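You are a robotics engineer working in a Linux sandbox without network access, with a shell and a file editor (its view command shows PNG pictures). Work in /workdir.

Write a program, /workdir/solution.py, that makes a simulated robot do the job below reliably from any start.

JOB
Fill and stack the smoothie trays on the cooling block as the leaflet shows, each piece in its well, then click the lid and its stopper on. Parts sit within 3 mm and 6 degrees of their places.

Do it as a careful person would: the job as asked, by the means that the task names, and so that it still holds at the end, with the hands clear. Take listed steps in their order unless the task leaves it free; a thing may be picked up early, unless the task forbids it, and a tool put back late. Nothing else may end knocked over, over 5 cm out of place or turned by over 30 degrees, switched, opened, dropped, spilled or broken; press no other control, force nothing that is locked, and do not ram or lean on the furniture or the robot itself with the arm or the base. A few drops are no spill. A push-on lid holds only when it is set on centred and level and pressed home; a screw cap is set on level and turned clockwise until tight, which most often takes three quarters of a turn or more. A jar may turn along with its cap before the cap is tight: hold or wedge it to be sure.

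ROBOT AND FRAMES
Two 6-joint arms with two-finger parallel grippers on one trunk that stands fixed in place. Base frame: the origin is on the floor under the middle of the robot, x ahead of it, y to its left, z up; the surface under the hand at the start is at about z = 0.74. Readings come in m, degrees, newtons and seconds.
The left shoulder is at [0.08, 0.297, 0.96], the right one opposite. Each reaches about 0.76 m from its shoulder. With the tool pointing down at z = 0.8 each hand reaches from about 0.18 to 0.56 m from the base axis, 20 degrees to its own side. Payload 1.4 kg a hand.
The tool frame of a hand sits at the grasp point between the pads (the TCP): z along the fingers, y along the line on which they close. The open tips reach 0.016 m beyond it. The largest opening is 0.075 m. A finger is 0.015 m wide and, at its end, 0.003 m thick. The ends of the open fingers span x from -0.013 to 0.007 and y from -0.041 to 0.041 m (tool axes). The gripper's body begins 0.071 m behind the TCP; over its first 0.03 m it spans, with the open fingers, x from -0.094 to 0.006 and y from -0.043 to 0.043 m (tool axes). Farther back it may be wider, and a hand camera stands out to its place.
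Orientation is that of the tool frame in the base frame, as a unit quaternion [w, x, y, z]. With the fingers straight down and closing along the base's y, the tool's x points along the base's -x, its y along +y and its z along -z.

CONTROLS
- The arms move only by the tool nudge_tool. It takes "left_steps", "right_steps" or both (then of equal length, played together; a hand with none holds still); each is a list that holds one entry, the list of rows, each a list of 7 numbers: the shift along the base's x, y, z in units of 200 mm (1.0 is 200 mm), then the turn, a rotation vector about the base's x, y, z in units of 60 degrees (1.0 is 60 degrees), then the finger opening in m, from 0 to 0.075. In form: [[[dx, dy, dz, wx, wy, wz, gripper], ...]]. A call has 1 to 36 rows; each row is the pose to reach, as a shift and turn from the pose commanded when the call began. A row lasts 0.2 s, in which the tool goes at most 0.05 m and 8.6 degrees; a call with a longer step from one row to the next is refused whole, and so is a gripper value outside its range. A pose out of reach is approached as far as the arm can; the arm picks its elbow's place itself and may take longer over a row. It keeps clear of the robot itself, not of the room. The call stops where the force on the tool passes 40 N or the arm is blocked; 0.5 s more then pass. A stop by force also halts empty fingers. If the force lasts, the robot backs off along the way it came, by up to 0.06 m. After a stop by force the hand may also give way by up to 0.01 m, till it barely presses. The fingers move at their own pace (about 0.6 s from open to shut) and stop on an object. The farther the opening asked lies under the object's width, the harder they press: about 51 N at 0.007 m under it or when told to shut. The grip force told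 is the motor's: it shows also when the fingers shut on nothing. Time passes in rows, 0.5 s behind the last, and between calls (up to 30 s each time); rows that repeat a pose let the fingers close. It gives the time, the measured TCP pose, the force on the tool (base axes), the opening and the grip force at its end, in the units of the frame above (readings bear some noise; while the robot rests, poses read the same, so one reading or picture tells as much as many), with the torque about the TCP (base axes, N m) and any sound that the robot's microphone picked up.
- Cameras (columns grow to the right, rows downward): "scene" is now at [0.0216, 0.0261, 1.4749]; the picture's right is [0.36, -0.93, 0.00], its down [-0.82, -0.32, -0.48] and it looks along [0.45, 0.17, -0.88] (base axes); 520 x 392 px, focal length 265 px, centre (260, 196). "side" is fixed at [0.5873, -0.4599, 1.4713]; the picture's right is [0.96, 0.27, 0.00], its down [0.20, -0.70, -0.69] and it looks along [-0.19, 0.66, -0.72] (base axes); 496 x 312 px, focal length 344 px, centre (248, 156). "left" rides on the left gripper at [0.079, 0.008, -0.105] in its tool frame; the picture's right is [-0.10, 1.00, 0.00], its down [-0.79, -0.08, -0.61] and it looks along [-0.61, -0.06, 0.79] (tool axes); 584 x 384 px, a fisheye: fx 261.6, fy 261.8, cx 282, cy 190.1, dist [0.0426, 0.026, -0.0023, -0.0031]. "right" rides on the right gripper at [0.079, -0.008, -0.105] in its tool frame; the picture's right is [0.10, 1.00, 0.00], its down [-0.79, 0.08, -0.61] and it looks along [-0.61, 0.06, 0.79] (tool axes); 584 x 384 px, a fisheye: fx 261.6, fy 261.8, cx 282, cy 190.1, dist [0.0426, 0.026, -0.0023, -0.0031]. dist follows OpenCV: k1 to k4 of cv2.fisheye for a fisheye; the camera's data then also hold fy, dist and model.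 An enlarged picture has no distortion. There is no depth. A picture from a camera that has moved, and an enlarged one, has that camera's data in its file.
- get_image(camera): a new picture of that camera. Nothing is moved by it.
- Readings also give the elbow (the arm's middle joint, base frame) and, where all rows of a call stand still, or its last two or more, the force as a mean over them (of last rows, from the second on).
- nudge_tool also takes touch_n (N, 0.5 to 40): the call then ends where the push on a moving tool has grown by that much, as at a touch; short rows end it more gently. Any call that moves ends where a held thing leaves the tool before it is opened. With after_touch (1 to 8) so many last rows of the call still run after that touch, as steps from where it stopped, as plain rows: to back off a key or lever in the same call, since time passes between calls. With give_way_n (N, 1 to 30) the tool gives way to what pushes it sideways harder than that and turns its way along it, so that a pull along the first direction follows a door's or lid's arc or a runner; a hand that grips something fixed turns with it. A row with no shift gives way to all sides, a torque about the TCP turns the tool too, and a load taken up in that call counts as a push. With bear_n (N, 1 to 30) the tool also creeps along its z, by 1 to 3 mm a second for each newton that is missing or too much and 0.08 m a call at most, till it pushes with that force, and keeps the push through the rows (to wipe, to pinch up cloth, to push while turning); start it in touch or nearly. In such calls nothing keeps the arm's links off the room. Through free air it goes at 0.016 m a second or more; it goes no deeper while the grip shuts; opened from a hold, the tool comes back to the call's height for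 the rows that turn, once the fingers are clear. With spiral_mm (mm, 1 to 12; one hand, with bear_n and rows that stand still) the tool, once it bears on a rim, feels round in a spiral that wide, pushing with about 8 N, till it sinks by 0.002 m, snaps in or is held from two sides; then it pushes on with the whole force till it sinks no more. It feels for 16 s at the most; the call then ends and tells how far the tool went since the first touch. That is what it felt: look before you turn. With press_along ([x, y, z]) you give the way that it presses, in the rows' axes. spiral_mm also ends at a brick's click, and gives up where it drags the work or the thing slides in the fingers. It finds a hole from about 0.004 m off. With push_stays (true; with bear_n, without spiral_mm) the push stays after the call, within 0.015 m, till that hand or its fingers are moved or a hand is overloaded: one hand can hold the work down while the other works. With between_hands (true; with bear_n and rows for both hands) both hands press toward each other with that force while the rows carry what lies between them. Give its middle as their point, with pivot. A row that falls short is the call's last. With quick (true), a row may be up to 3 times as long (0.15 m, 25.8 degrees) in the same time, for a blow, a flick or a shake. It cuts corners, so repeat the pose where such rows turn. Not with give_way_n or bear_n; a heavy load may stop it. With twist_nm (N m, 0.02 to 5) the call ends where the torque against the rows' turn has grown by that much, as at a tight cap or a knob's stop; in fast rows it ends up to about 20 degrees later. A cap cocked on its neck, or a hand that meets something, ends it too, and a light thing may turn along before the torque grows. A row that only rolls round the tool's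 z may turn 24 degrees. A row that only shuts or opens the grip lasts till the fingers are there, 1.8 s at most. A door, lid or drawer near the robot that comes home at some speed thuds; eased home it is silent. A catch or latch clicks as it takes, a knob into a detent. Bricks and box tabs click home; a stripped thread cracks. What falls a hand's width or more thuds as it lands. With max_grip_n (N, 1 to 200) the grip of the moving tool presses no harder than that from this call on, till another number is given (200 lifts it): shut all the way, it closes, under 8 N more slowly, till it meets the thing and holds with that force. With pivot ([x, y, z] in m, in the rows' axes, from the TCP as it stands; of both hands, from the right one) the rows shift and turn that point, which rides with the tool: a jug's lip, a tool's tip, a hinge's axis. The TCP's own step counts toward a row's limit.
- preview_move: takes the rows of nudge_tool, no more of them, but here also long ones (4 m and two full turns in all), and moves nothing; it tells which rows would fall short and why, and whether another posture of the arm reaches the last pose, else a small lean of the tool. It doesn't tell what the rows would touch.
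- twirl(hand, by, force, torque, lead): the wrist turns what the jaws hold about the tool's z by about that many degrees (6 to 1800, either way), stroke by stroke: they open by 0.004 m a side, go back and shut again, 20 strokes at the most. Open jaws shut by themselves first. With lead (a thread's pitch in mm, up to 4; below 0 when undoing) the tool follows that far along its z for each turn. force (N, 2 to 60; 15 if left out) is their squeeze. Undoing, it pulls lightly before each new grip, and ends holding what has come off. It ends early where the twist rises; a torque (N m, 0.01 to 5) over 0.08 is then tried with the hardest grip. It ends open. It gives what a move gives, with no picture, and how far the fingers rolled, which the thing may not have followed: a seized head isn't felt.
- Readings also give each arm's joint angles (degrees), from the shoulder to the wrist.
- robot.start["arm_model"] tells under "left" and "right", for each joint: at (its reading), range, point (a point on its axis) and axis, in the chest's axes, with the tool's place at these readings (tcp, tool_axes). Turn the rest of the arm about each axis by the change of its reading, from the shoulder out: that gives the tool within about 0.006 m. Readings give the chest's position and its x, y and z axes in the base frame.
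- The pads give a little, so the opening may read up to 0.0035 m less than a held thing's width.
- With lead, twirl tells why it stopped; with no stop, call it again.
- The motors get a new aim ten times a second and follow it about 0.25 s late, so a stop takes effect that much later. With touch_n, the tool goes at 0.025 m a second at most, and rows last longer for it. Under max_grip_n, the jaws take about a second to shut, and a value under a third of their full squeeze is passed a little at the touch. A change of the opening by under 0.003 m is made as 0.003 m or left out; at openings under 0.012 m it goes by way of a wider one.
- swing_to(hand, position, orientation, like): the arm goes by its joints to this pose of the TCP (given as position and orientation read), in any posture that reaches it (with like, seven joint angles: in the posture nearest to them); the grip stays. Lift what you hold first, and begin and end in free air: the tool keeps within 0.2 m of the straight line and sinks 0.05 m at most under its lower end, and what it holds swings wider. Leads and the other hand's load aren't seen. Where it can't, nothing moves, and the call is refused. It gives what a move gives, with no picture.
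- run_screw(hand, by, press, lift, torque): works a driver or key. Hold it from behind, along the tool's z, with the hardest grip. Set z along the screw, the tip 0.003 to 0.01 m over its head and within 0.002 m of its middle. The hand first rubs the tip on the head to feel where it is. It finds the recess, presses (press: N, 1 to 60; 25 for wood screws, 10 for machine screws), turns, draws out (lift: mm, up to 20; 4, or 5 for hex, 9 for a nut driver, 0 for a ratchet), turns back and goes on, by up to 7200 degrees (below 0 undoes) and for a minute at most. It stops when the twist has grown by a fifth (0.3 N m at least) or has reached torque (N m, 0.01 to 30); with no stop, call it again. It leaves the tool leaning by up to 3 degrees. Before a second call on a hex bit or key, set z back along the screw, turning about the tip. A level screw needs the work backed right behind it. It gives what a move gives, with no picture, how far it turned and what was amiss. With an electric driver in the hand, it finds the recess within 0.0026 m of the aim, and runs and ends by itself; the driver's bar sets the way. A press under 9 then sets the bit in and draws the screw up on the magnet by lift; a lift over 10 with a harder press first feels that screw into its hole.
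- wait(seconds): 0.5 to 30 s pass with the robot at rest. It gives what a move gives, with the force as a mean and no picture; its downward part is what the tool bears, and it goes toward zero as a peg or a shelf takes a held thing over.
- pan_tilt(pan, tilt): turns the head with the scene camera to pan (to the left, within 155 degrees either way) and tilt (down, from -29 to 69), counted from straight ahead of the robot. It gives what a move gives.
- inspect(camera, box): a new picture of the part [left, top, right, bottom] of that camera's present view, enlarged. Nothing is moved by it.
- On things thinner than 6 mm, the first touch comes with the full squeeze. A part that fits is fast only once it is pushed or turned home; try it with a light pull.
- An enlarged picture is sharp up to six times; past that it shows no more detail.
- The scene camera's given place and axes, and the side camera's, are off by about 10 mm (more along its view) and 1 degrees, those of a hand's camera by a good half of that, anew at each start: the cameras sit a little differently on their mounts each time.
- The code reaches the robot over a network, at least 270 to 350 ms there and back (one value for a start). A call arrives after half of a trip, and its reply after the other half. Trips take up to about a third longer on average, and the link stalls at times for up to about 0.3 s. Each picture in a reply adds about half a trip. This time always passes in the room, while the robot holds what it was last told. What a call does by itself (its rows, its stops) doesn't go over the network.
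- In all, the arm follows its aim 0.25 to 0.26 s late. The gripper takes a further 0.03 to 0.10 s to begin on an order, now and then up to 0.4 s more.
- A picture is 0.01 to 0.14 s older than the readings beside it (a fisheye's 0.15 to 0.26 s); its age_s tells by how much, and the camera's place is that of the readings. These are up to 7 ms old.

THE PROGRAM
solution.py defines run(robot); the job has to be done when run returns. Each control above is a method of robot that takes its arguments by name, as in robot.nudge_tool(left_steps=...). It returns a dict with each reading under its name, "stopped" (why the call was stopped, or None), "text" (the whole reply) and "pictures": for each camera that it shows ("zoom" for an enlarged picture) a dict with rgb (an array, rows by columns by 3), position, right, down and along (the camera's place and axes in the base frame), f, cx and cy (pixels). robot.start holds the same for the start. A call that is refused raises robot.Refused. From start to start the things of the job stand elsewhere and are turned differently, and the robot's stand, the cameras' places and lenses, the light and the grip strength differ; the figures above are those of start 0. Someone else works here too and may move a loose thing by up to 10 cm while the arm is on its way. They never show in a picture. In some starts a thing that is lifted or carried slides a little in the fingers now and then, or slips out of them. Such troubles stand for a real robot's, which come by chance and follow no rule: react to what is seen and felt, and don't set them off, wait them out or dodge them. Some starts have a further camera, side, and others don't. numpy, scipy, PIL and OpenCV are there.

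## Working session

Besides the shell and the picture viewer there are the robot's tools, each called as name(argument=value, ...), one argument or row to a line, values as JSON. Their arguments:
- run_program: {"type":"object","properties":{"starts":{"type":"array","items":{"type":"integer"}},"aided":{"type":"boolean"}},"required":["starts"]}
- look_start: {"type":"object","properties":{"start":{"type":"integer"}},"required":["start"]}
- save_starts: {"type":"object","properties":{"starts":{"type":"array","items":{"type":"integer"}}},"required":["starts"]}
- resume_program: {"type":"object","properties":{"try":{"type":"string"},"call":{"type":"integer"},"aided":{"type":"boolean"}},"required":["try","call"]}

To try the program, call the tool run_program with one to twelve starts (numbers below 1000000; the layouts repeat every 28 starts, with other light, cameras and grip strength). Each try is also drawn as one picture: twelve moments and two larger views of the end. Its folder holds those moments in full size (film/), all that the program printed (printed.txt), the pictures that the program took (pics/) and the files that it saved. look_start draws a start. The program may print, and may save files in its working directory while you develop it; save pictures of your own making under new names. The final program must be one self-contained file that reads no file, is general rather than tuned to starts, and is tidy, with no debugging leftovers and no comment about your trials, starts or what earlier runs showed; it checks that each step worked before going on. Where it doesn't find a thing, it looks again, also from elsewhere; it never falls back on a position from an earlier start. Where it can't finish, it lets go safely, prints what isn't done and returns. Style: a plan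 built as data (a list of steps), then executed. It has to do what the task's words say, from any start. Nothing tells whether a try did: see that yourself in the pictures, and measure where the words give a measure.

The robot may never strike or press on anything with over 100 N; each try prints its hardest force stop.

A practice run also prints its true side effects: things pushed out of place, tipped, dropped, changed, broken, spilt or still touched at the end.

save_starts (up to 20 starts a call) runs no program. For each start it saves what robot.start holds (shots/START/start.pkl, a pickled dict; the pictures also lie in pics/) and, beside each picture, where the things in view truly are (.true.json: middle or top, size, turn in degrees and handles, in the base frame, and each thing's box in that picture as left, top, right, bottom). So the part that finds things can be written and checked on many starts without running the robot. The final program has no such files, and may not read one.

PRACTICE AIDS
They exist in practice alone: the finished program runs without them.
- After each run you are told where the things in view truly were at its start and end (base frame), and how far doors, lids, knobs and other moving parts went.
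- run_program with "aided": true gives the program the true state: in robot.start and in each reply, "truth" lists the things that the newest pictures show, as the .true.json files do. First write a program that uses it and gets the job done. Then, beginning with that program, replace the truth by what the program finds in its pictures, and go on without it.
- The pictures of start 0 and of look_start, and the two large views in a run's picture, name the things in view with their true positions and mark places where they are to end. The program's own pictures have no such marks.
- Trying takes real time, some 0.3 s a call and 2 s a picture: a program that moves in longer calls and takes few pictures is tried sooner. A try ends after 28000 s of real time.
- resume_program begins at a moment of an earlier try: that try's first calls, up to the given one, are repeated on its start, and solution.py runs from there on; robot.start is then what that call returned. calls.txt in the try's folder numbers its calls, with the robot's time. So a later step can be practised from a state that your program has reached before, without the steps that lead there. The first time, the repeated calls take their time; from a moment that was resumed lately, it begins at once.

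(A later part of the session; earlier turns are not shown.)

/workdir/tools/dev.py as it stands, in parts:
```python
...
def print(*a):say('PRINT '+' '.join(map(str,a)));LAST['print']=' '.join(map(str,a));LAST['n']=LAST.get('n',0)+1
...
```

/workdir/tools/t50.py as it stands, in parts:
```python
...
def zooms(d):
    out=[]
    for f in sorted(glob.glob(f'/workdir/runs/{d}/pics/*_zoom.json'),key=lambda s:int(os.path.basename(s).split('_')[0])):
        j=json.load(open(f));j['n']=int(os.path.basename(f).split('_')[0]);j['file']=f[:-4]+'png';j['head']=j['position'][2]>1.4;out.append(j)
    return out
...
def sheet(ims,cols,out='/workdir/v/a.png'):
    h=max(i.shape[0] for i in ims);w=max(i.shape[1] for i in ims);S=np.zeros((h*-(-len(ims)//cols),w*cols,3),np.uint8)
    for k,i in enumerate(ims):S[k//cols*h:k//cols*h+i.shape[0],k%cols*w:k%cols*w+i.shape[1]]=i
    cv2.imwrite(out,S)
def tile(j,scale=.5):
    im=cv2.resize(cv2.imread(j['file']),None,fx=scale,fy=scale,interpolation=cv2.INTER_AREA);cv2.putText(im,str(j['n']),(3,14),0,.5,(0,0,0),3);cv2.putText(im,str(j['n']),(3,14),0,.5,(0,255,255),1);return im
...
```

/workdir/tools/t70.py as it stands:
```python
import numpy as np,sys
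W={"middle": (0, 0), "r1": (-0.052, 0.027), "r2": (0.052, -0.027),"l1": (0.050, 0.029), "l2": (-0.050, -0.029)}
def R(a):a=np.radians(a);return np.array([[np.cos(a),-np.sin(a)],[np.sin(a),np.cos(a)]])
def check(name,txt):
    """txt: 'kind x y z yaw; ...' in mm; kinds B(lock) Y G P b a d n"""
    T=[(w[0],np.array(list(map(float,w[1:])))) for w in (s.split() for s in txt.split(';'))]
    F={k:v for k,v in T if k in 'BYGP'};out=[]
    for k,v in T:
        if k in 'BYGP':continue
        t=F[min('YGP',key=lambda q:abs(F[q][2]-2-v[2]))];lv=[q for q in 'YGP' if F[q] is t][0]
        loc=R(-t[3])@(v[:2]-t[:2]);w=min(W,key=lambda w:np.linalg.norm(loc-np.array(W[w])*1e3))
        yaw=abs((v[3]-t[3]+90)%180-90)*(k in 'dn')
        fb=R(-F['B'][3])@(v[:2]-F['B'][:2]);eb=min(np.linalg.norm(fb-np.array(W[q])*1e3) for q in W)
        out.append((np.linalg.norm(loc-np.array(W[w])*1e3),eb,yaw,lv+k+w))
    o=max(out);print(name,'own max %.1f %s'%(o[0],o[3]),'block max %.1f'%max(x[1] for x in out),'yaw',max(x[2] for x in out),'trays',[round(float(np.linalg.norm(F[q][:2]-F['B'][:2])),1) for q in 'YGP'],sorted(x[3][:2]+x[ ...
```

run_program(
  starts=[78455,85460,86861,88262,89663,91064,92465,93866,95267,96668,98069],
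)

```text
start 78455: the program ran to its end; ended at 2607 s after 1304 calls; force stops 0; side effects: none; picture: runs/078_start78455/film.png
truly, at the start (base frame, m): cooling block middle [0.52, 0.118, 0.755], turned 5.0 degrees; yellow freezer tray middle [0.66, 0.515, 0.768], turned -36.0 degrees; banana round middle [0.432, -0.187, 0.76], turned 10.0 degrees; banana round middle [0.429, -0.129, 0.76], turned 13.0 degrees; banana round middle [0.485, -0.015, 0.76], turned -148.0 degrees; large date middle [0.491, -0.138, 0.758], turned 164.0 degrees; large date middle [0.449, -0.073, 0.758], turned -83.0 degrees; green freezer tray middle [0.54, 0.332, 0.768], turned 0.0 degrees; banana round middle [0.403, -0.026, 0.76], turned -21.0 degrees; dried apricot middle [0.377, -0.131, 0.758], turned -10.0 degrees; banana round middle [0.376, -0.24, 0.76], turned -16.0 degrees; brazil nut middle [0.485, -0.24, 0.758], turned -1.0 degrees; brazil nut middle [0.486, -0.188, 0.758], turned 1.0 degrees; pink freezer tray middle [0.415, 0.52, 0.768], turned -90.0 degrees; dried apricot middle [0.346, -0.061, 0.758], turned -44.0 degrees; banana round middle [0.376, -0.184, 0.76], turned -11.0 degrees
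truly, at the end (base frame, m): cooling block middle [0.52, 0.118, 0.755], turned 5.0 degrees; yellow freezer tray middle [0.52, 0.117, 0.783], turned 5.0 degrees; banana round middle [0.521, 0.116, 0.844], turned 41.0 degrees; banana round middle [0.465, 0.14, 0.782], turned -31.0 degrees; banana round middle [0.519, 0.117, 0.782], turned -136.0 degrees; large date middle [0.568, 0.151, 0.842], turned -176.0 degrees; large date middle [0.568, 0.152, 0.78], turned 5.0 degrees; green freezer tray middle [0.52, 0.117, 0.814], turned 5.0 degrees; banana round middle [0.574, 0.095, 0.782], turned 19.0 degrees; dried apricot middle [0.521, 0.116, 0.811], turned 49.0 degrees; banana round middle [0.574, 0.094, 0.813], turned 115.0 degrees; brazil nut middle [0.566, 0.15, 0.811], turned -175.0 degrees; brazil nut middle [0.473, 0.084, 0.811], turned -175.0 degrees; pink freezer tray middle [0.521, 0.116, 0.845], turned -175.0 degrees; dried apricot middle [0.468, 0.139, 0.842], turned 10.0 degrees; banana round middle [0.467, 0.139, 0.813], turned -8.0 degrees
banana in the yellow tray (round 1): the banana is no longer where it was
green tray on the yellow tray: the left arm did not get there: stopped in row 8 (left hand): the held thing left the tool; the commanded pose is now the measured one
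All steps are done.

start 85460: the program ran to its end; ended at 561 s after 381 calls; force stops 0; side effects: none; picture: runs/078_start85460/film.png
truly, at the start (base frame, m): cooling block middle [0.511, 0.139, 0.755], turned -29.0 degrees; yellow freezer tray middle [0.619, 0.513, 0.768], turned 74.0 degrees; banana round middle [0.432, -0.187, 0.76], turned 10.0 degrees; banana round middle [0.429, -0.129, 0.76], turned 13.0 degrees; banana round middle [0.432, -0.072, 0.76], turned 11.0 degrees; large date middle [0.484, -0.13, 0.758], turned -8.0 degrees; large date middle [0.485, -0.073, 0.758], turned 0.0 degrees; green freezer tray middle [0.54, 0.332, 0.768], turned 0.0 degrees; banana round middle [0.432, -0.018, 0.76], turned 11.0 degrees; dried apricot middle [0.377, -0.131, 0.758], turned -10.0 degrees; banana round middle [0.325, -0.254, 0.755], turned -100.0 degrees; brazil nut middle [0.485, -0.24, 0.758], turned -1.0 degrees; brazil nut middle [0.539, -0.249, 0.758], turned 44.0 degrees; pink freezer tray middle [0.377, 0.515, 0.768], turned -99.0 degrees; dried apricot middle [0.355, -0.068, 0.758], turned 161.0 degrees; banana round middle [0.489, -0.182, 0.76], turned -96.0 degrees
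truly, at the end (base frame, m): cooling block middle [0.511, 0.139, 0.755], turned -29.0 degrees; yellow freezer tray middle [0.619, 0.513, 0.768], turned 74.0 degrees; banana round middle [0.432, -0.187, 0.76], turned 10.0 degrees; banana round middle [0.429, -0.129, 0.76], turned 13.0 degrees; banana round middle [0.432, -0.071, 0.76], turned 11.0 degrees; large date middle [0.484, -0.13, 0.758], turned -8.0 degrees; large date middle [0.485, -0.073, 0.758], turned 0.0 degrees; green freezer tray middle [0.54, 0.332, 0.768], turned 0.0 degrees; banana round middle [0.433, -0.018, 0.76], turned 11.0 degrees; dried apricot middle [0.378, -0.131, 0.758], turned -10.0 degrees; banana round middle [0.325, -0.254, 0.755], turned -100.0 degrees; brazil nut middle [0.485, -0.24, 0.758], turned -1.0 degrees; brazil nut middle [0.539, -0.249, 0.758], turned 44.0 degrees; pink freezer tray middle [0.377, 0.515, 0.768], turned -99.0 degrees; dried apricot middle [0.355, -0.068, 0.758], turned 161.0 degrees; banana round middle [0.489, -0.182, 0.76], turned -96.0 degrees
yellow tray on the block: the yellow tray does not look as it did
yellow tray on the block: the yellow tray does not look as it did
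yellow tray on the block: the yellow tray does not look as it did
yellow tray on the block: the yellow tray does not look as it did
yellow tray on the block: the yellow tray does not look as it did
yellow tray on the block: the yellow tray does not look as it did
yellow tray on the block: the yellow tray does not look as it did
yellow tray on the block: the yellow tray does not look as it did
yellow tray on the block: the yellow tray does not look as it did
yellow tray on the block: the yellow tray does not look as it did
yellow tray on the block: the yellow tray does not look as it did
yellow tray on the block: the yellow tray does not look as it did
yellow tray on the block: the yellow tray does not look as it did
yellow tray on the block: the yellow tray does not look as it did
yellow tray on the block: the yellow tray does not look as it did
yellow tray on the block: the yellow tray does not look as it did
yellow tray on the block: the yellow tray does not look as it did
yellow tray on the block: the yellow tray does not look as it did
Not done: yellow tray on the block; date in the yellow tray (long 1); date in the yellow tray (long 2); banana in the yellow tray (middle); banana in the yellow tray (round 1); banana in the yellow tray (round 2); green tray on the yellow tray; nut in the green tray (long 1); nut in the green tray (long 2); apricot in the green tray (middle); banana in the green tray (round 1); banana in the green tray (round 2); pink tray on the green tray; date in the pink tray (long 1); date in the pink tray (long 2); banana in the pink tray (middle); apricot in the pink tray (round 1); apricot in the pink tray (round 2); lid on the pink tray; stopper on the lid

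start 86861: the program ran to its end; ended at 2394 s after 1262 calls; force stops 0; side effects: none; picture: runs/078_start86861/film.png
truly, at the start (base frame, m): cooling block middle [0.511, 0.288, 0.755], turned -179.0 degrees; yellow freezer tray middle [0.636, 0.669, 0.768], turned -121.0 degrees; banana round middle [0.432, -0.036, 0.76], turned 10.0 degrees; banana round middle [0.429, 0.022, 0.76], turned 13.0 degrees; banana round middle [0.432, 0.079, 0.76], turned 11.0 degrees; large date middle [0.489, 0.004, 0.758], turned -170.0 degrees; large date middle [0.537, -0.066, 0.758], turned 115.0 degrees; green freezer tray middle [0.531, 0.441, 0.768], turned -8.0 degrees; banana round middle [0.432, 0.132, 0.76], turned 11.0 degrees; dried apricot middle [0.327, 0.02, 0.753], turned 120.0 degrees; banana round middle [0.323, -0.118, 0.755], turned 36.0 degrees; brazil nut middle [0.485, -0.089, 0.758], turned -1.0 degrees; brazil nut middle [0.486, -0.038, 0.758], turned 1.0 degrees; pink freezer tray middle [0.432, 0.673, 0.768], turned 109.0 degrees; dried apricot middle [0.374, 0.076, 0.758], turned -18.0 degrees; banana round middle [0.376, -0.034, 0.76], turned -11.0 degrees
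truly, at the end (base frame, m): cooling block middle [0.51, 0.288, 0.755], turned -179.0 degrees; yellow freezer tray middle [0.51, 0.288, 0.783], turned -179.0 degrees; banana round middle [0.456, 0.317, 0.813], turned 47.0 degrees; banana round middle [0.56, 0.262, 0.813], turned 53.0 degrees; banana round middle [0.456, 0.315, 0.782], turned 55.0 degrees; large date middle [0.558, 0.317, 0.842], turned 180.0 degrees; large date middle [0.459, 0.259, 0.842], turned 179.0 degrees; green freezer tray middle [0.51, 0.289, 0.814], turned 0.0 degrees; banana round middle [0.509, 0.287, 0.782], turned 59.0 degrees; dried apricot middle [0.457, 0.316, 0.842], turned 64.0 degrees; banana round middle [0.508, 0.288, 0.844], turned 143.0 degrees; brazil nut middle [0.557, 0.318, 0.811], turned -1.0 degrees; brazil nut middle [0.459, 0.26, 0.811], turned 1.0 degrees; pink freezer tray middle [0.509, 0.289, 0.845], turned 0.0 degrees; dried apricot middle [0.509, 0.29, 0.811], turned -67.0 degrees; banana round middle [0.562, 0.262, 0.782], turned 26.0 degrees
banana in the yellow tray (middle): the banana is no longer where it was
nut in the green tray (long 1): the fingers did not close on the nut
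apricot in the green tray (middle): the fingers did not close on the apricot
All steps are done.

start 88262: the program ran to its end; ended at 1631 s after 854 calls; force stops 0; side effects: none; picture: runs/078_start88262/film.png
truly, at the start (base frame, m): cooling block middle [0.339, 0.123, 0.755], turned -170.0 degrees; yellow freezer tray middle [0.452, 0.503, 0.768], turned -90.0 degrees; banana round middle [0.332, -0.186, 0.76], turned 10.0 degrees; banana round middle [0.421, -0.257, 0.76], turned -120.0 degrees; banana round middle [0.332, -0.071, 0.76], turned 11.0 degrees; large date middle [0.278, -0.05, 0.758], turned 160.0 degrees; large date middle [0.38, -0.103, 0.758], turned -79.0 degrees; green freezer tray middle [0.417, 0.315, 0.768], turned 0.0 degrees; banana round middle [0.332, -0.018, 0.76], turned 11.0 degrees; dried apricot middle [0.277, -0.131, 0.758], turned -10.0 degrees; banana round middle [0.276, -0.24, 0.76], turned -16.0 degrees; brazil nut middle [0.332, -0.26, 0.758], turned 116.0 degrees; brazil nut middle [0.386, -0.188, 0.758], turned 1.0 degrees; pink freezer tray middle [0.292, 0.504, 0.768], turned -90.0 degrees; dried apricot middle [0.222, -0.105, 0.751], turned 56.0 degrees; banana round middle [0.276, -0.184, 0.76], turned -11.0 degrees
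truly, at the end (base frame, m): cooling block middle [0.339, 0.123, 0.755], turned -170.0 degrees; yellow freezer tray middle [0.339, 0.123, 0.783], turned -170.0 degrees; banana round middle [0.284, 0.14, 0.813], turned 57.0 degrees; banana round middle [0.34, 0.122, 0.844], turned -55.0 degrees; banana round middle [0.284, 0.141, 0.782], turned 114.0 degrees; large date middle [0.294, 0.085, 0.78], turned -171.0 degrees; large date middle [0.385, 0.159, 0.842], turned 10.0 degrees; green freezer tray middle [0.34, 0.122, 0.814], turned 10.0 degrees; banana round middle [0.338, 0.123, 0.782], turned -51.0 degrees; dried apricot middle [0.339, 0.123, 0.811], turned -99.0 degrees; banana round middle [0.397, 0.104, 0.813], turned -28.0 degrees; brazil nut middle [0.294, 0.086, 0.811], turned -170.0 degrees; brazil nut middle [0.383, 0.16, 0.811], turned 8.0 degrees; pink freezer tray middle [0.34, 0.122, 0.845], turned -170.0 degrees; dried apricot middle [0.285, 0.14, 0.842], turned -19.0 degrees; banana round middle [0.394, 0.105, 0.782], turned -18.0 degrees
nut in the green tray (long 1): the nut is no longer where it was
All steps are done.

start 89663: the program ran to its end; ended at 2645 s after 1410 calls; force stops 0; side effects: none; picture: runs/078_start89663/film.png
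truly, at the start (base frame, m): cooling block middle [0.534, 0.237, 0.755], turned -83.0 degrees; yellow freezer tray middle [0.616, 0.614, 0.768], turned 155.0 degrees; banana round middle [0.432, -0.087, 0.76], turned 10.0 degrees; banana round middle [0.455, -0.031, 0.76], turned 54.0 degrees; banana round middle [0.432, 0.028, 0.76], turned 11.0 degrees; large date middle [0.361, 0.033, 0.758], turned 25.0 degrees; large date middle [0.641, -0.165, 0.758], turned 102.0 degrees; green freezer tray middle [0.54, 0.432, 0.768], turned 0.0 degrees; banana round middle [0.428, 0.114, 0.76], turned -84.0 degrees; dried apricot middle [0.377, -0.031, 0.758], turned -10.0 degrees; banana round middle [0.376, -0.14, 0.76], turned -16.0 degrees; brazil nut middle [0.557, -0.121, 0.758], turned -97.0 degrees; brazil nut middle [0.319, -0.144, 0.749], turned -60.0 degrees; pink freezer tray middle [0.415, 0.62, 0.768], turned -90.0 degrees; dried apricot middle [0.504, -0.147, 0.758], turned -133.0 degrees; banana round middle [0.5, 0.023, 0.76], turned 89.0 degrees
truly, at the end (base frame, m): cooling block middle [0.533, 0.237, 0.755], turned -83.0 degrees; yellow freezer tray middle [0.533, 0.237, 0.783], turned 97.0 degrees; banana round middle [0.554, 0.291, 0.813], turned 66.0 degrees; banana round middle [0.554, 0.292, 0.782], turned 99.0 degrees; banana round middle [0.513, 0.182, 0.782], turned 34.0 degrees; large date middle [0.569, 0.191, 0.78], turned 97.0 degrees; large date middle [0.571, 0.19, 0.842], turned -82.0 degrees; green freezer tray middle [0.534, 0.236, 0.814], turned -83.0 degrees; banana round middle [0.535, 0.235, 0.844], turned 133.0 degrees; dried apricot middle [0.515, 0.181, 0.842], turned 19.0 degrees; banana round middle [0.513, 0.181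, 0.813], turned 8.0 degrees; brazil nut middle [0.498, 0.283, 0.811], turned 98.0 degrees; brazil nut middle [0.569, 0.19, 0.811], turned 97.0 degrees; pink freezer tray middle [0.534, 0.236, 0.845], turned -83.0 degrees; dried apricot middle [0.555, 0.289, 0.842], turned -64.0 degrees; banana round middle [0.533, 0.237, 0.782], turned 112.0 degrees
apricot in the pink tray (round 2): the fingers did not close on the apricot
apricot in the pink tray (round 2): the fingers did not get round the apricot
All steps are done.

start 91064: the program ran to its end; ended at 3002 s after 1575 calls; force stops 0; side effects: none; picture: runs/078_start91064/film.png
truly, at the start (base frame, m): cooling block middle [0.425, 0.282, 0.755], turned 100.0 degrees; yellow freezer tray middle [0.475, 0.67, 0.768], turned -90.0 degrees; banana round middle [0.332, -0.036, 0.76], turned 10.0 degrees; banana round middle [0.329, 0.022, 0.76], turned 13.0 degrees; banana round middle [0.332, 0.079, 0.76], turned 11.0 degrees; large date middle [0.384, 0.02, 0.758], turned -8.0 degrees; large date middle [0.385, 0.077, 0.758], turned 0.0 degrees; green freezer tray middle [0.332, 0.494, 0.768], turned 0.0 degrees; banana round middle [0.332, 0.132, 0.76], turned 11.0 degrees; dried apricot middle [0.277, 0.019, 0.758], turned -10.0 degrees; banana round middle [0.438, -0.083, 0.76], turned 79.0 degrees; brazil nut middle [0.385, -0.09, 0.758], turned -1.0 degrees; brazil nut middle [0.386, -0.038, 0.758], turned 1.0 degrees; pink freezer tray middle [0.297, 0.706, 0.768], turned -72.0 degrees; dried apricot middle [0.225, 0.063, 0.753], turned 84.0 degrees; banana round middle [0.214, -0.037, 0.755], turned 39.0 degrees
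truly, at the end (base frame, m): cooling block middle [0.425, 0.282, 0.755], turned 100.0 degrees; yellow freezer tray middle [0.425, 0.282, 0.783], turned -80.0 degrees; banana round middle [0.407, 0.225, 0.813], turned 75.0 degrees; banana round middle [0.442, 0.337, 0.782], turned 49.0 degrees; banana round middle [0.408, 0.225, 0.782], turned 54.0 degrees; large date middle [0.388, 0.327, 0.842], turned -79.0 degrees; large date middle [0.462, 0.237, 0.78], turned -80.0 degrees; green freezer tray middle [0.425, 0.282, 0.814], turned -80.0 degrees; banana round middle [0.425, 0.282, 0.782], turned 8.0 degrees; dried apricot middle [0.406, 0.225, 0.842], turned 40.0 degrees; banana round middle [0.442, 0.337, 0.813], turned 125.0 degrees; brazil nut middle [0.462, 0.238, 0.811], turned -81.0 degrees; brazil nut middle [0.386, 0.326, 0.811], turned -80.0 degrees; pink freezer tray middle [0.425, 0.282, 0.845], turned -80.0 degrees; dried apricot middle [0.442, 0.337, 0.842], turned 176.0 degrees; banana round middle [0.425, 0.281, 0.844], turned 93.0 degrees
banana in the pink tray (middle): the banana is no longer where it was
banana in the pink tray (middle): the banana is no longer where it was
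banana in the pink tray (middle): the banana is no longer where it was
banana in the pink tray (middle): the banana is no longer where it was
banana in the pink tray (middle): the banana is no longer where it was
All steps are done.

start 92465: the program ran to its end; ended at 2407 s after 1249 calls; force stops 0; side effects: none; picture: runs/078_start92465/film.png
truly, at the start (base frame, m): cooling block middle [0.553, 0.241, 0.755], turned -97.0 degrees; yellow freezer tray middle [0.575, 0.62, 0.768], turned -90.0 degrees; banana round middle [0.432, -0.087, 0.76], turned 10.0 degrees; banana round middle [0.429, -0.029, 0.76], turned 13.0 degrees; banana round middle [0.384, 0.131, 0.75], turned -9.0 degrees; large date middle [0.484, -0.03, 0.758], turned -8.0 degrees; large date middle [0.485, 0.027, 0.758], turned 0.0 degrees; green freezer tray middle [0.54, 0.432, 0.768], turned 0.0 degrees; banana round middle [0.432, 0.082, 0.76], turned 11.0 degrees; dried apricot middle [0.409, 0.02, 0.758], turned 174.0 degrees; banana round middle [0.336, -0.143, 0.76], turned -4.0 degrees; brazil nut middle [0.516, -0.141, 0.758], turned -146.0 degrees; brazil nut middle [0.486, -0.088, 0.758], turned 1.0 degrees; pink freezer tray middle [0.415, 0.62, 0.768], turned -90.0 degrees; dried apricot middle [0.345, 0.03, 0.758], turned -142.0 degrees; banana round middle [0.376, -0.084, 0.76], turned -11.0 degrees
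truly, at the end (base frame, m): cooling block middle [0.553, 0.241, 0.755], turned -97.0 degrees; yellow freezer tray middle [0.553, 0.241, 0.783], turned -98.0 degrees; banana round middle [0.519, 0.194, 0.813], turned 46.0 degrees; banana round middle [0.587, 0.29, 0.782], turned 44.0 degrees; banana round middle [0.519, 0.193, 0.782], turned 76.0 degrees; large date middle [0.575, 0.188, 0.842], turned 84.0 degrees; large date middle [0.532, 0.294, 0.842], turned 82.0 degrees; green freezer tray middle [0.553, 0.241, 0.814], turned -98.0 degrees; banana round middle [0.553, 0.241, 0.782], turned 24.0 degrees; dried apricot middle [0.52, 0.193, 0.842], turned -161.0 degrees; banana round middle [0.554, 0.241, 0.844], turned 51.0 degrees; brazil nut middle [0.53, 0.294, 0.811], turned -98.0 degrees; brazil nut middle [0.576, 0.187, 0.811], turned 82.0 degrees; pink freezer tray middle [0.554, 0.241, 0.845], turned -98.0 degrees; dried apricot middle [0.587, 0.289, 0.842], turned -91.0 degrees; banana round middle [0.585, 0.289, 0.813], turned 44.0 degrees
nut in the green tray (long 1): the nut lies on its side
All steps are done.

start 93866: the program ran to its end; ended at 2250 s after 1121 calls; force stops 0; side effects: none; picture: runs/078_start93866/film.png
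truly, at the start (base frame, m): cooling block middle [0.432, 0.194, 0.755], turned -6.0 degrees; yellow freezer tray middle [0.469, 0.563, 0.768], turned -91.0 degrees; banana round middle [0.211, -0.183, 0.755], turned -103.0 degrees; banana round middle [0.329, -0.079, 0.76], turned 13.0 degrees; banana round middle [0.332, -0.022, 0.76], turned 11.0 degrees; large date middle [0.446, -0.19, 0.758], turned 173.0 degrees; large date middle [0.385, -0.023, 0.758], turned 0.0 degrees; green freezer tray middle [0.43, 0.376, 0.768], turned -1.0 degrees; banana round middle [0.332, 0.032, 0.76], turned 11.0 degrees; dried apricot middle [0.277, -0.081, 0.758], turned -10.0 degrees; banana round middle [0.306, -0.193, 0.76], turned -130.0 degrees; brazil nut middle [0.225, -0.125, 0.748], turned -88.0 degrees; brazil nut middle [0.387, -0.17, 0.758], turned 173.0 degrees; pink freezer tray middle [0.263, 0.449, 0.768], turned -92.0 degrees; dried apricot middle [0.274, -0.024, 0.758], turned -18.0 degrees; banana round middle [0.386, -0.072, 0.76], turned 48.0 degrees
truly, at the end (base frame, m): cooling block middle [0.432, 0.194, 0.755], turned -6.0 degrees; yellow freezer tray middle [0.431, 0.194, 0.783], turned 174.0 degrees; banana round middle [0.433, 0.194, 0.844], turned -150.0 degrees; banana round middle [0.383, 0.225, 0.813], turned 111.0 degrees; banana round middle [0.382, 0.226, 0.782], turned 86.0 degrees; large date middle [0.485, 0.218, 0.842], turned 174.0 degrees; large date middle [0.378, 0.171, 0.78], turned -6.0 degrees; green freezer tray middle [0.431, 0.194, 0.814], turned -6.0 degrees; banana round middle [0.431, 0.194, 0.782], turned 56.0 degrees; dried apricot middle [0.482, 0.163, 0.842], turned -143.0 degrees; banana round middle [0.48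, 0.162, 0.813], turned -141.0 degrees; brazil nut middle [0.379, 0.171, 0.811], turned 174.0 degrees; brazil nut middle [0.484, 0.218, 0.811], turned 174.0 degrees; pink freezer tray middle [0.432, 0.195, 0.845], turned 174.0 degrees; dried apricot middle [0.383, 0.227, 0.842], turned 8.0 degrees; banana round middle [0.482, 0.161, 0.782], turned 130.0 degrees
apricot in the pink tray (round 2): the left arm did not get there: stopped in row 11 (left hand): the held thing left the tool; the commanded pose is now the measured one
All steps are done.

start 95267: the program ran to its end; ended at 2907 s after 1462 calls; force stops 0; side effects: none; picture: runs/078_start95267/film.png
truly, at the start (base frame, m): cooling block middle [0.488, 0.183, 0.755], turned 99.0 degrees; yellow freezer tray middle [0.624, 0.566, 0.768], turned -90.0 degrees; banana round middle [0.482, -0.137, 0.76], turned 10.0 degrees; banana round middle [0.479, -0.079, 0.76], turned 13.0 degrees; banana round middle [0.595, -0.167, 0.76], turned 177.0 degrees; large date middle [0.534, -0.08, 0.758], turned -8.0 degrees; large date middle [0.535, -0.023, 0.758], turned 0.0 degrees; green freezer tray middle [0.484, 0.385, 0.768], turned 1.0 degrees; banana round middle [0.482, 0.032, 0.76], turned 11.0 degrees; dried apricot middle [0.48, -0.024, 0.758], turned -170.0 degrees; banana round middle [0.372, -0.154, 0.755], turned 91.0 degrees; brazil nut middle [0.698, -0.223, 0.758], turned 62.0 degrees; brazil nut middle [0.432, -0.188, 0.758], turned 100.0 degrees; pink freezer tray middle [0.464, 0.566, 0.768], turned -90.0 degrees; dried apricot middle [0.424, -0.024, 0.758], turned -18.0 degrees; banana round middle [0.426, -0.134, 0.76], turned -11.0 degrees
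truly, at the end (base frame, m): cooling block middle [0.488, 0.183, 0.755], turned 99.0 degrees; yellow freezer tray middle [0.487, 0.183, 0.783], turned -81.0 degrees; banana round middle [0.507, 0.238, 0.813], turned 44.0 degrees; banana round middle [0.468, 0.128, 0.782], turned 32.0 degrees; banana round middle [0.487, 0.182, 0.844], turned -99.0 degrees; large date middle [0.525, 0.138, 0.842], turned -82.0 degrees; large date middle [0.525, 0.138, 0.78], turned -81.0 degrees; green freezer tray middle [0.487, 0.183, 0.814], turned -81.0 degrees; banana round middle [0.487, 0.183, 0.782], turned 40.0 degrees; dried apricot middle [0.469, 0.126, 0.842], turned -119.0 degrees; banana round middle [0.469, 0.126, 0.813], turned 6.0 degrees; brazil nut middle [0.452, 0.228, 0.811], turned 98.0 degrees; brazil nut middle [0.523, 0.138, 0.811], turned 98.0 degrees; pink freezer tray middle [0.487, 0.183, 0.845], turned -81.0 degrees; dried apricot middle [0.506, 0.238, 0.842], turned 12.0 degrees; banana round middle [0.507, 0.238, 0.782], turned 47.0 degrees
banana in the green tray (round 1): the banana is not in the hand as it should be
lid on the pink tray: the fingers did not get round the lid
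stopper on the lid: the fingers did not get round the stopper
All steps are done.

start 96668: the program ran to its end; ended at 2042 s after 1077 calls; force stops 0; side effects: none; picture: runs/078_start96668/film.png
truly, at the start (base frame, m): cooling block middle [0.331, 0.264, 0.755], turned 177.0 degrees; yellow freezer tray middle [0.464, 0.644, 0.768], turned -92.0 degrees; banana round middle [0.332, -0.037, 0.76], turned 10.0 degrees; banana round middle [0.272, -0.092, 0.76], turned 165.0 degrees; banana round middle [0.332, 0.078, 0.76], turned 11.0 degrees; large date middle [0.384, 0.02, 0.758], turned -8.0 degrees; large date middle [0.39, 0.086, 0.758], turned 129.0 degrees; green freezer tray middle [0.403, 0.443, 0.768], turned -9.0 degrees; banana round middle [0.332, 0.132, 0.76], turned 11.0 degrees; dried apricot middle [0.277, 0.019, 0.758], turned -10.0 degrees; banana round middle [0.221, -0.005, 0.755], turned 133.0 degrees; brazil nut middle [0.569, -0.129, 0.749], turned 56.0 degrees; brazil nut middle [0.386, -0.038, 0.758], turned 1.0 degrees; pink freezer tray middle [0.304, 0.648, 0.768], turned -92.0 degrees; dried apricot middle [0.274, 0.076, 0.758], turned -18.0 degrees; banana round middle [0.276, -0.034, 0.76], turned -11.0 degrees
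truly, at the end (base frame, m): cooling block middle [0.331, 0.264, 0.755], turned 177.0 degrees; yellow freezer tray middle [0.331, 0.264, 0.783], turned 177.0 degrees; banana round middle [0.382, 0.234, 0.782], turned -106.0 degrees; banana round middle [0.28, 0.293, 0.813], turned 71.0 degrees; banana round middle [0.28, 0.294, 0.782], turned 7.0 degrees; large date middle [0.28, 0.238, 0.78], turned -3.0 degrees; large date middle [0.383, 0.289, 0.78], turned 177.0 degrees; green freezer tray middle [0.331, 0.264, 0.814], turned -3.0 degrees; banana round middle [0.331, 0.264, 0.782], turned 21.0 degrees; dried apricot middle [0.381, 0.234, 0.842], turned 130.0 degrees; banana round middle [0.33, 0.265, 0.844], turned 7.0 degrees; brazil nut middle [0.383, 0.29, 0.811], turned -4.0 degrees; brazil nut middle [0.28, 0.239, 0.811], turned -3.0 degrees; pink freezer tray middle [0.33, 0.264, 0.845], turned 177.0 degrees; dried apricot middle [0.281, 0.293, 0.842], turned 23.0 degrees; banana round middle [0.381, 0.233, 0.813], turned 4.0 degrees
date in the yellow tray (long 1): the fingers did not close on the date
All steps are done.

start 98069: the program ran to its end; ended at 2484 s after 1318 calls; force stops 0; side effects: none; picture: runs/078_start98069/film.png
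truly, at the start (base frame, m): cooling block middle [0.515, 0.194, 0.755], turned -88.0 degrees; yellow freezer tray middle [0.575, 0.57, 0.768], turned -90.0 degrees; banana round middle [0.432, -0.137, 0.76], turned 10.0 degrees; banana round middle [0.429, -0.079, 0.76], turned 13.0 degrees; banana round middle [0.432, -0.022, 0.76], turned 11.0 degrees; large date middle [0.484, -0.08, 0.758], turned -8.0 degrees; large date middle [0.485, -0.023, 0.758], turned 0.0 degrees; green freezer tray middle [0.54, 0.382, 0.768], turned 0.0 degrees; banana round middle [0.482, 0.043, 0.76], turned 69.0 degrees; dried apricot middle [0.377, -0.081, 0.758], turned -10.0 degrees; banana round middle [0.371, -0.21, 0.76], turned 165.0 degrees; brazil nut middle [0.529, -0.182, 0.758], turned -139.0 degrees; brazil nut middle [0.486, -0.138, 0.758], turned 1.0 degrees; pink freezer tray middle [0.415, 0.57, 0.768], turned -90.0 degrees; dried apricot middle [0.558, 0.032, 0.758], turned -2.0 degrees; banana round middle [0.337, -0.151, 0.76], turned 29.0 degrees
truly, at the end (base frame, m): cooling block middle [0.515, 0.194, 0.755], turned -88.0 degrees; yellow freezer tray middle [0.514, 0.195, 0.783], turned -88.0 degrees; banana round middle [0.538, 0.247, 0.813], turned 67.0 degrees; banana round middle [0.538, 0.247, 0.782], turned 47.0 degrees; banana round middle [0.489, 0.141, 0.782], turned 42.0 degrees; large date middle [0.483, 0.243, 0.842], turned -88.0 degrees; large date middle [0.483, 0.243, 0.78], turned -88.0 degrees; green freezer tray middle [0.514, 0.194, 0.814], turned -88.0 degrees; banana round middle [0.516, 0.195, 0.782], turned 146.0 degrees; dried apricot middle [0.489, 0.14, 0.842], turned 26.0 degrees; banana round middle [0.514, 0.193,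 0.844], turned 139.0 degrees; brazil nut middle [0.483, 0.243, 0.811], turned -88.0 degrees; brazil nut middle [0.544, 0.146, 0.811], turned 91.0 degrees; pink freezer tray middle [0.514, 0.194, 0.845], turned -88.0 degrees; dried apricot middle [0.539, 0.246, 0.842], turned 10.0 degrees; banana round middle [0.49, 0.141, 0.813], turned 79.0 degrees
lid on the pink tray: the right arm did not get there: stopped in row 9 (right hand): the held thing left the tool; the commanded pose is now the measured one
All steps are done.
```

```bash
cd /workdir; tools/r <<'E'
from t70 import *
check('78455',"B 520 118 755 5;Y 520 117 783 5;b 521 116 844 0;b 465 140 782 0;b 519 117 782 0;d 568 151 842 -176;d 568 152 780 5;G 520 117 814 5;b 574 95 782 0;a 521 116 811 0;b 574 94 813 0;n 566 150 811 -175;n 473 84 811 -175;P 521 116 845 -175;a 468 139 842 0;b 467 139 813 0")
check('86861',"B 510 288 755 -179;Y 510 288 783 -179;b 456 317 813 0;b 560 262 813 0;b 456 315 782 0;d 558 317 842 180;d 459 259 842 179;G 510 289 814 0;b 509 287 782 0;a 457 316 842 0;b 508 288 844 0;n 557 318 811 -1;n 459 260 811 1;P 509 289 845 0;a 509 290 811 0;b 562 262 782 0")
check('88262',"B 339 123 755 -170;Y 339 123 783 -170;b 284 140 813 0;b 340 122 844 0;b 284 141 782 0;d 294 85 780 -171;d 385 159 842 10;G 340 122 814 10;b 338 123 782 0;a 339 123 811 0;b 397 104 813 0;n 294 86 811 -170;n 383 160 811 8;P 340 122 845 -170;a 285 140 842 0;b 394 105 782 0")
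check('89663',"B 533 237 755 -83;Y 533 237 783 97;b 554 291 813 0;b 554 292 782 0;b 513 182 782 0;d 569 191 780 97;d 571 190 842 -82;G 534 236 814 -83;b 535 235 844 0;a 515 181 842 0;b 513 181 813 0;n 498 283 811 98;n 569 190 811 97;P 534 236 845 -83;a 555 289 842 0;b 533 237 782 0")
check('91064',"B 425 282 755 100;Y 425 282 783 -80;b 407 225 813 0;b 442 337 782 0;b 408 225 782 0;d 388 327 842 -79;d 462 237 780 -80;G 425 282 814 -80;b 425 282 782 0;a 406 225 842 0;b 442 337 813 0;n 462 238 811 -81;n 386 326 811 -80;P 425 282 845 -80;a 442 337 842 0;b 425 281 844 0")
check('92465',"B 553 241 755 -97;Y 553 241 783 -98;b 519 194 813 0;b 587 290 782 0;b 519 193 782 0;d 575 188 842 84;d 532 294 842 82;G 553 241 814 -98;b 553 241 782 0;a 520 193 842 0;b 554 241 844 0;n 530 294 811 -98;n 576 187 811 82;P 554 241 845 -98;a 587 289 842 0;b 585 289 813 0")
check('93866',"B 432 194 755 -6;Y 431 194 783 174;b 433 194 844 0;b 383 225 813 0;b 382 226 782 0;d 485 218 842 174;d 378 171 780 -6;G 431 194 814 -6;b 431 194 782 0;a 482 163 842 0;b 480 162 813 0;n 379 171 811 174;n 484 218 811 174;P 432 195 845 174;a 383 227 842 0;b 482 161 782 0")
check('95267',"B 488 183 755 99;Y 487 183 783 -81;b 507 238 813 0;b 468 128 782 0;b 487 182 844 0;d 525 138 842 -82;d 525 138 780 -81;G 487 183 814 -81;b 487 183 782 0;a 469 126 842 0;b 469 126 813 0;n 452 228 811 98;n 523 138 811 98;P 487 183 845 -81;a 506 238 842 0;b 507 238 782 0")
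check('96668',"B 331 264 755 177;Y 331 264 783 177;b 382 234 782 0;b 280 293 813 0;b 280 294 782 0;d 280 238 780 -3;d 383 289 780 177;G 331 264 814 -3;b 331 264 782 0;a 381 234 842 0;b 330 265 844 0;n 383 290 811 -4;n 280 239 811 -3;P 330 264 845 177;a 281 293 842 0;b 381 233 813 0")
check('98069',"B 515 194 755 -88;Y 514 195 783 -88;b 538 247 813 0;b 538 247 782 0;b 489 141 782 0;d 483 243 842 -88;d 483 243 780 -88;G 514 194 814 -88;b 516 195 782 0;a 489 140 842 0;b 514 193 844 0;n 483 243 811 -88;n 544 146 811 91;P 514 194 845 -88;a 539 246 842 0;b 490 141 813 0")
from t50 import *
Zs=zooms('078_start85460');print([(j['n'],'H' if j['head'] else 'A') for j in Zs][:70])
A=[j for j in Zs if not j['head']];sheet([tile(Zs[0],.8)]+[tile(j,.65) for j in A[:19]],5)
E
sed -n 78,114p src/h_skills.py
```

```text
78455 own max 1.9 Ydl1 block max 2.6 yaw 1.0 trays [1.0, 1.0, 2.2] ['Gam', 'Gbr', 'Gbr', 'Gnl', 'Gnl', 'Par', 'Pbm', 'Pdl', 'Ybm', 'Ybr', 'Ybr', 'Ydl']
86861 own max 3.0 Gnl1 block max 3.3 yaw 1.0 trays [0.0, 1.0, 1.4] ['Gam', 'Gbr', 'Gbr', 'Gnl', 'Gnl', 'Par', 'Pbm', 'Pdl', 'Pdl', 'Ybm', 'Ybr', 'Ybr']
88262 own max 2.2 Gnl2 block max 2.5 yaw 2.0 trays [0.0, 1.4, 1.4] ['Gam', 'Gbr', 'Gbr', 'Gnl', 'Gnl', 'Par', 'Pbm', 'Pdl', 'Ybm', 'Ybr', 'Ybr', 'Ydl']
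89663 own max 2.1 Pdl1 block max 3.3 yaw 1.0 trays [0.0, 1.4, 1.4] ['Gbr', 'Gbr', 'Gnl', 'Gnl', 'Par', 'Par', 'Pbm', 'Pdl', 'Ybm', 'Ybr', 'Ybr', 'Ydl']
91064 own max 1.8 Par2 block max 1.8 yaw 1.0 trays [0.0, 0.0, 0.0] ['Gbr', 'Gbr', 'Gnl', 'Gnl', 'Par', 'Par', 'Pbm', 'Pdl', 'Ybm', 'Ybr', 'Ybr', 'Ydl']
92465 own max 2.0 Gbr1 block max 1.7 yaw 2.0 trays [0.0, 0.0, 1.0] ['Gbr', 'Gbr', 'Gnl', 'Gnl', 'Par', 'Par', 'Pbm', 'Pdl', 'Pdl', 'Ybm', 'Ybr', 'Ybr']
93866 own max 2.2 Ybr1 block max 1.7 yaw 0.0 trays [1.0, 1.0, 1.0] ['Gbr', 'Gbr', 'Gnl', 'Gnl', 'Par', 'Par', 'Pbm', 'Pdl', 'Ybm', 'Ybr', 'Ybr', 'Ydl']
95267 own max 1.6 Ybr1 block max 1.6 yaw 1.0 trays [1.0, 1.0, 1.0] ['Gbr', 'Gbr', 'Gnl', 'Gnl', 'Par', 'Par', 'Pbm', 'Pdl', 'Ybm', 'Ybr', 'Ybr', 'Ydl']
96668 own max 1.7 Par2 block max 1.5 yaw 1.0 trays [0.0, 0.0, 1.0] ['Gbr', 'Gbr', 'Gnl', 'Gnl', 'Par', 'Par', 'Pbm', 'Ybm', 'Ybr', 'Ybr', 'Ydl', 'Ydl']
98069 own max 2.0 Ybmiddle block max 2.2 yaw 1.0 trays [1.4, 1.0, 1.0] ['Gbr', 'Gbr', 'Gnl', 'Gnl', 'Par', 'Par', 'Pbm', 'Pdl', 'Ybm', 'Ybr', 'Ybr', 'Ydl']
[(11, 'A'), (15, 'A'), (16, 'H'), (17, 'H'), (18, 'H'), (19, 'H'), (20, 'H'), (21, 'H'), (23, 'H'), (24, 'H'), (25, 'H'), (26, 'H'), (27, 'H'), (28, 'H'), (29, 'H'), (31, 'H'), (32, 'H'), (33, 'H'), (34, 'H'), (35, 'H'), (36, 'H'), (39, 'A'), (42, 'A'), (45, 'A'), (48, 'A'), (51, 'A'), (55, 'H'), (56, 'H'), (57, 'H'), (58, 'H'), (59, 'H'), (60, 'H'), (61, 'H'), (62, 'H'), (64, 'H'), (65, 'H'), (69, 'A'), (72, 'A'), (75, 'A'), (78, 'H'), (79, 'H'), (80, 'H'), (81, 'H'), (82, 'H'), (83, 'H'), (84, 'H'), (85, 'H'), (86, 'H'), (87, 'H'), (89, 'H'), (93, 'A'), (96, 'A'), (98, 'A'), (101, 'H'), (102, 'H'), (103, 'H'), (104, 'H'), (105, 'H'), (106, 'H'), (107, 'H'), (108, 'H'), (109, 'H'), (110, 'H'), (111, 'H'), (112, 'H'), (116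, 'A'), (118, 'A'), (121, 'A'), (123, 'H'), (124, 'H')]
                arm.anchor()

    def park(self, arm):
        if np.abs(arm.motors - arm.PARKED[arm.side]).max() > 15 * DEG:
            self.travel(arm, arm.PARKED[arm.side], Terrain(self.room), hold=1)

    def vantage(self, arm, place, roll):
        """Joint angles from which the hand camera sees a place well, with the wrist rolled about so."""
        offset = place - ARM_BASES[arm.side]
        azimuth, distance = np.arctan2(offset[1], offset[0]), norm(offset[:2])
        lean, back, rolls = np.array(list(product(np.arange(0, 55, 5) * DEG, np.arange(0, 0.35, 0.02), (roll, roll / 2)))).T
        poses = level(place, azimuth) @ frame(np.outer(-back, X) + 0.095 * Z) @ turn(Y, np.pi - lean) @ turn(Z, rolls)
        joints = arm.calibration.joints(poses)
        seen = (inv(poses @ arm.calibration.mount) @ [*place, 1])[:, :3]
        off_axis = np.arccos(unit(seen) @ unit(np.array([0, -0.25, 1])))
        return joints[np.argmin(5 * norm(seen, axis=1) + 2 * off_axis ** 2 + 0.3 * lean + 0.3 * np.abs(rolls - roll)
                                + 100 * (joint_margin(joints) < 2 * DEG))]

    def calibrate(self, arm):
        """Learn an arm's errors by looking from several sides at parts that the head has measured."""
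        arm.calibration = Calibration(ARM_BASES[arm.side], arm.calibration.mount)
        terrain, cast_known = Terrain(self.room), False
        for kind, roll in TOURS[arm.side]:
            for thing in self.room.all(kind):
                self.travel(arm, self.vantage(arm, thing.place, roll * DEG), terrain)
                view = arm.look(around(thing.place, 0.14))
                if not cast_known:
                    view.cast = arm.camera.cast = cast_like(view, self.room.overview)
                    cast_known = True
                found = Fit(thing.pose, 0, None)
                for shift in (0 * X, *around(0, 0.025)[::2]):
                    if found.support < 0.55:
                        again = fit([view], SHAPES[kind], moved(thing.pose, shift), freedom(0.02, 5, 5), 0.025)
                        found = max(found, again, key=support_of)
                if found.support > 0.4:
                    arm.calibration.learn(arm.links, inv(view.pose) @ found.pose, thing.pose, SIGHTING_ERROR + 9 * found.covariance)
```

View /workdir/v/a.png

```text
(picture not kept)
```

```bash
cd /workdir; grep -n "calibrate\|level_camera\|misalignment\|def survey\|def prepare\|def set_up" src/*.py; sed -n 395,446p src/h_skills.py; sed -n 480,560p src/h_skills.py; grep -n "class Calibration" -A95 src/d_chain.py; grep -n "^TOURS\|^SIGHTING_ERROR" -A2 src/*.py
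```

```text
src/a_base.py:3:The head camera finds the parts by fitting their shapes to picture edges. Each arm is calibrated
src/f_room.py:176:        self.misalignment, self.relays, self.phantoms = np.eye(4), [], []
src/f_room.py:185:        return self.head @ self.misalignment
src/f_room.py:232:    def level_camera(self):
src/f_room.py:247:        self.misalignment = inv(self.head) @ correction(values) @ self.eye
src/f_room.py:389:    def survey_flats(self, clicked=()):
src/f_room.py:411:    def survey_small(self):
src/h_skills.py:37:        self.room.level_camera()
src/h_skills.py:42:                self.calibrate(arm)
src/h_skills.py:48:    def survey(self):
src/h_skills.py:96:    def calibrate(self, arm):
        view, grasp = self.check_hold(), self.held
        stopper = view.cover(BODIES["stopper"], grasp.arm.tool @ inv(grasp.hold))
        view.hidden |= ndimage.binary_dilation(stopper, iterations=6)
        return fit([view], KNOB, goal, freedom(0.002, 0.1, 0.01), 0.003).pose

    def plug(self, seat):
        """Put the held stopper's peg into the lid's hole, aiming a little differently after each miss, and press it home."""
        grasp, arm, goal, peg = self.held, self.held.arm, self.aim(seat), FOOT["stopper"]
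        for _ in range(4):
            arm.poise(goal @ grasp.hold, grasp.point, peg + 0.010)
            self.lower(goal, peg + 0.004, 0.0015, 3, -peg * Z)
            aside = SEEKING[self.misses % len(SEEKING)] - arm.drift(grasp.point, 0.002)
            self.misses += 1
            goal = self.sight_hole(goal)
            self.lower(moved(goal, aside), peg + 0.002, 0.0004, 8, -peg * Z)
            arm.dip()
            goal = self.sight_hole(goal)
            tip = transform(inv(goal) @ arm.tool @ inv(grasp.hold), -peg * Z)
            if tip[2] < -0.0022 or arm.clicked:
                self.click_home(goal @ grasp.hold)
                return self.release()
            arm.rise(0.012)
        raise Setback("the stopper missed its hole")

    def recover(self):
        """After a setback: get the arms in hand again, and open any fingers that have nothing left to hold."""
        grasp = self.held
        if grasp and grasp.arm.clicked:
            self.clicked.add(grasp.thing.kind)
            self.held = None
        elif grasp:
            grasp.arm.rest(hold=5)
            if grasp.arm.gap < max(0.3 * grasp.width, grasp.width - 0.008) or grasp.arm.grip_force < NO_GRIP:
                self.held = None
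        for arm in self.arms:
            if arm.shut_from and not self.held:
                arm.open(arm.shut_from)
            arm.back_off()

    def leave(self):
        """Put back what is held and take the hands away."""
        for _ in range(3):
            with suppress(Setback, self.robot.Refused):
                self.recover()
                if self.held:
                    self.put_back()
        for arm in self.arms:
            with suppress(Setback, self.robot.Refused):
                self.park(arm)

    def is_done(self, step, was_done):
        room = self.room

        def loose(kinds, support):
            return [thing for thing in room.all(*kinds) if thing.support > support
                    and not any(kind == thing.kind and norm(thing.place - place) < 0.012 for kind, place in taken)]

        missing = any(len(loose([kind], SURE)) < sum(step.part == kind for step in todo) for kind in PIECES)
        if missing and top.kind in TRAYS and not room.covered:
            self.look_into_stack()
        things = [] if room.covered else list(filter(room.on_stack, loose(PIECES, SURE)))[:1]
        if things:
            self.step = min((step for step in seats if step in todo and step.part == things[0].kind),
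                            key=lambda step: norm(seats[step][:3, 3] - things[0].place), default=None)
            miss = (things[0].place - seats.get(self.step, top.pose)[:3, 3])
            if norm(miss) < 0.005:
                self.correction = (self.correction - miss * [0.4, 0.4, 0]).clip(-0.0015, 0.0015)
        else:
            self.step, kind = todo[0], todo[0].part
            things = (loose([kind], SURE) or self.search(kind) or loose([kind], LIKELY))[:sum(step.part == kind for step in todo)]
            if not things:
                raise Setback(f"no {kind} is in sight")
        self.pick(self.choose_roughly(things, seats.get(self.step)), seats.get(self.step))

    def attempt(self, plan, todo):
        """One try at getting on with the steps that are still to do."""
        if not self.held:
            self.fetch(plan, todo)
            if not self.room.top.support:
                self.survey()
        self.held.tries += 1
        if self.room.askew and self.held.thing.kind not in SMALL:
            self.set_down()
        elif self.held.onward and self.held.tries <= 3:
            seats = turned_copies(self.step.part, seat_of(self.step, self.room.top.pose))
            getattr(self, self.step.action)(self.carry(seats))
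        elif self.held.thing.kind in TRAYS:
            self.put_back()
        else:
            self.set_down()
68:class Calibration:
69-    """Where the tool and its camera truly are for given motor readings, refined by every sighting."""
70-
71-    # Joint zeros, base shift, base tilt, camera turn about the fingertips, sag of five links.
72-    TYPICAL = np.r_[[0] * 9, np.array([0, -0.95, 0, 0, 0, 0.45, 0.2, 0.4, 0.73, 0.93]) * DEG]
73-    SPREAD = np.r_[np.array([1.3, 0.25, 0.25, 2.6, 1.6, 2.6]) * DEG, 0.010, 0.010, 0.002,
74-                   np.array([0.25, 0.3, 0.25, 0.6, 0.15, 0.15, 0.15, 0.2, 0.2, 0.2]) * DEG]
75-    SHIFT_PER_WRIST_ZERO = 0.26
76-
77-    def __init__(self, base, mount):
78-        self.base, self.mount = frame(base), mount
79-        self.values, self.covariance = self.TYPICAL.copy(), np.diag(self.SPREAD ** 2)
80-
81-    def stand(self, values):
82-        return moved(self.base, values[6:9] + self.SHIFT_PER_WRIST_ZERO * values[WRIST] * X, (*values[9:11], 0))
83-
84-    @staticmethod
85-    def deviation(joints, values):
86-        _, shoulder, elbow, wrist, side, _ = np.moveaxis(joints, -1, 0)
87-        forearm, pitch, sag = np.sin(shoulder + elbow - FOREARM_BEND), shoulder + elbow + wrist, values[14:]
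88-        return values[:6] + np.stack([0 * side, sag[0] * np.sin(shoulder) + sag[1] * forearm, sag[2] * forearm,
89-                                      sag[3] * np.sin(pitch), sag[4] * np.sin(side) * np.cos(pitch), 0 * side], -1)
90-
91-    def tool(self, joints, values=None):
92-        values = self.values if values is None else values
93-        return self.stand(values) @ forward(joints + self.deviation(joints, values))
94-
95-    def camera(self, joints, values=None):
96-        values = self.values if values is None else values
97-        return self.tool(joints, values) @ frame(TIPS, rotation(values[11:14])) @ frame(-TIPS) @ self.mount
98-
99-    def joints(self, poses):
100-        true = inverse(inv(self.stand(self.values)) @ poses)
101-        return true - self.deviation(true - self.values[:6], self.values)
102-
103-    def learn(self, joints, seen, known, covariance):
104-        """Take in that a thing whose pose is known was seen so from the camera. False if that can't be."""
105-        def mismatch(values):
106-            return np.concatenate(difference(self.camera(joints, values) @ seen, known))
107-
108-        values = self.values
109-        for _ in range(3):
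110-            residual, jacobian = derivative(mismatch, values)
111-            residual = residual + jacobian @ (self.values - values)
112-            weight = inv(jacobian @ self.covariance @ jacobian.T + covariance)
113-            gain = self.covariance @ jacobian.T @ weight
114-            values = self.values - gain @ residual
115-        if residual @ weight @ residual > 30:
116-            return False
117-        self.values, self.covariance = values, self.covariance - gain @ jacobian @ self.covariance
118-        return True
119-
120-
src/h_skills.py:11:TOURS = {"left": [("pink tray", 20), ("yellow tray", 70), ("green tray", -70), ("lid", -40), ("lid", 60)],
src/h_skills.py-12-         "right": [("lid", -70), ("lid", 0), ("lid", 70)]}
src/h_skills.py:13:SIGHTING_ERROR = np.diag(freedom(0.0008, 0.2, 0.2) ** 2)
src/h_skills.py-14-
src/h_skills.py-15-
```

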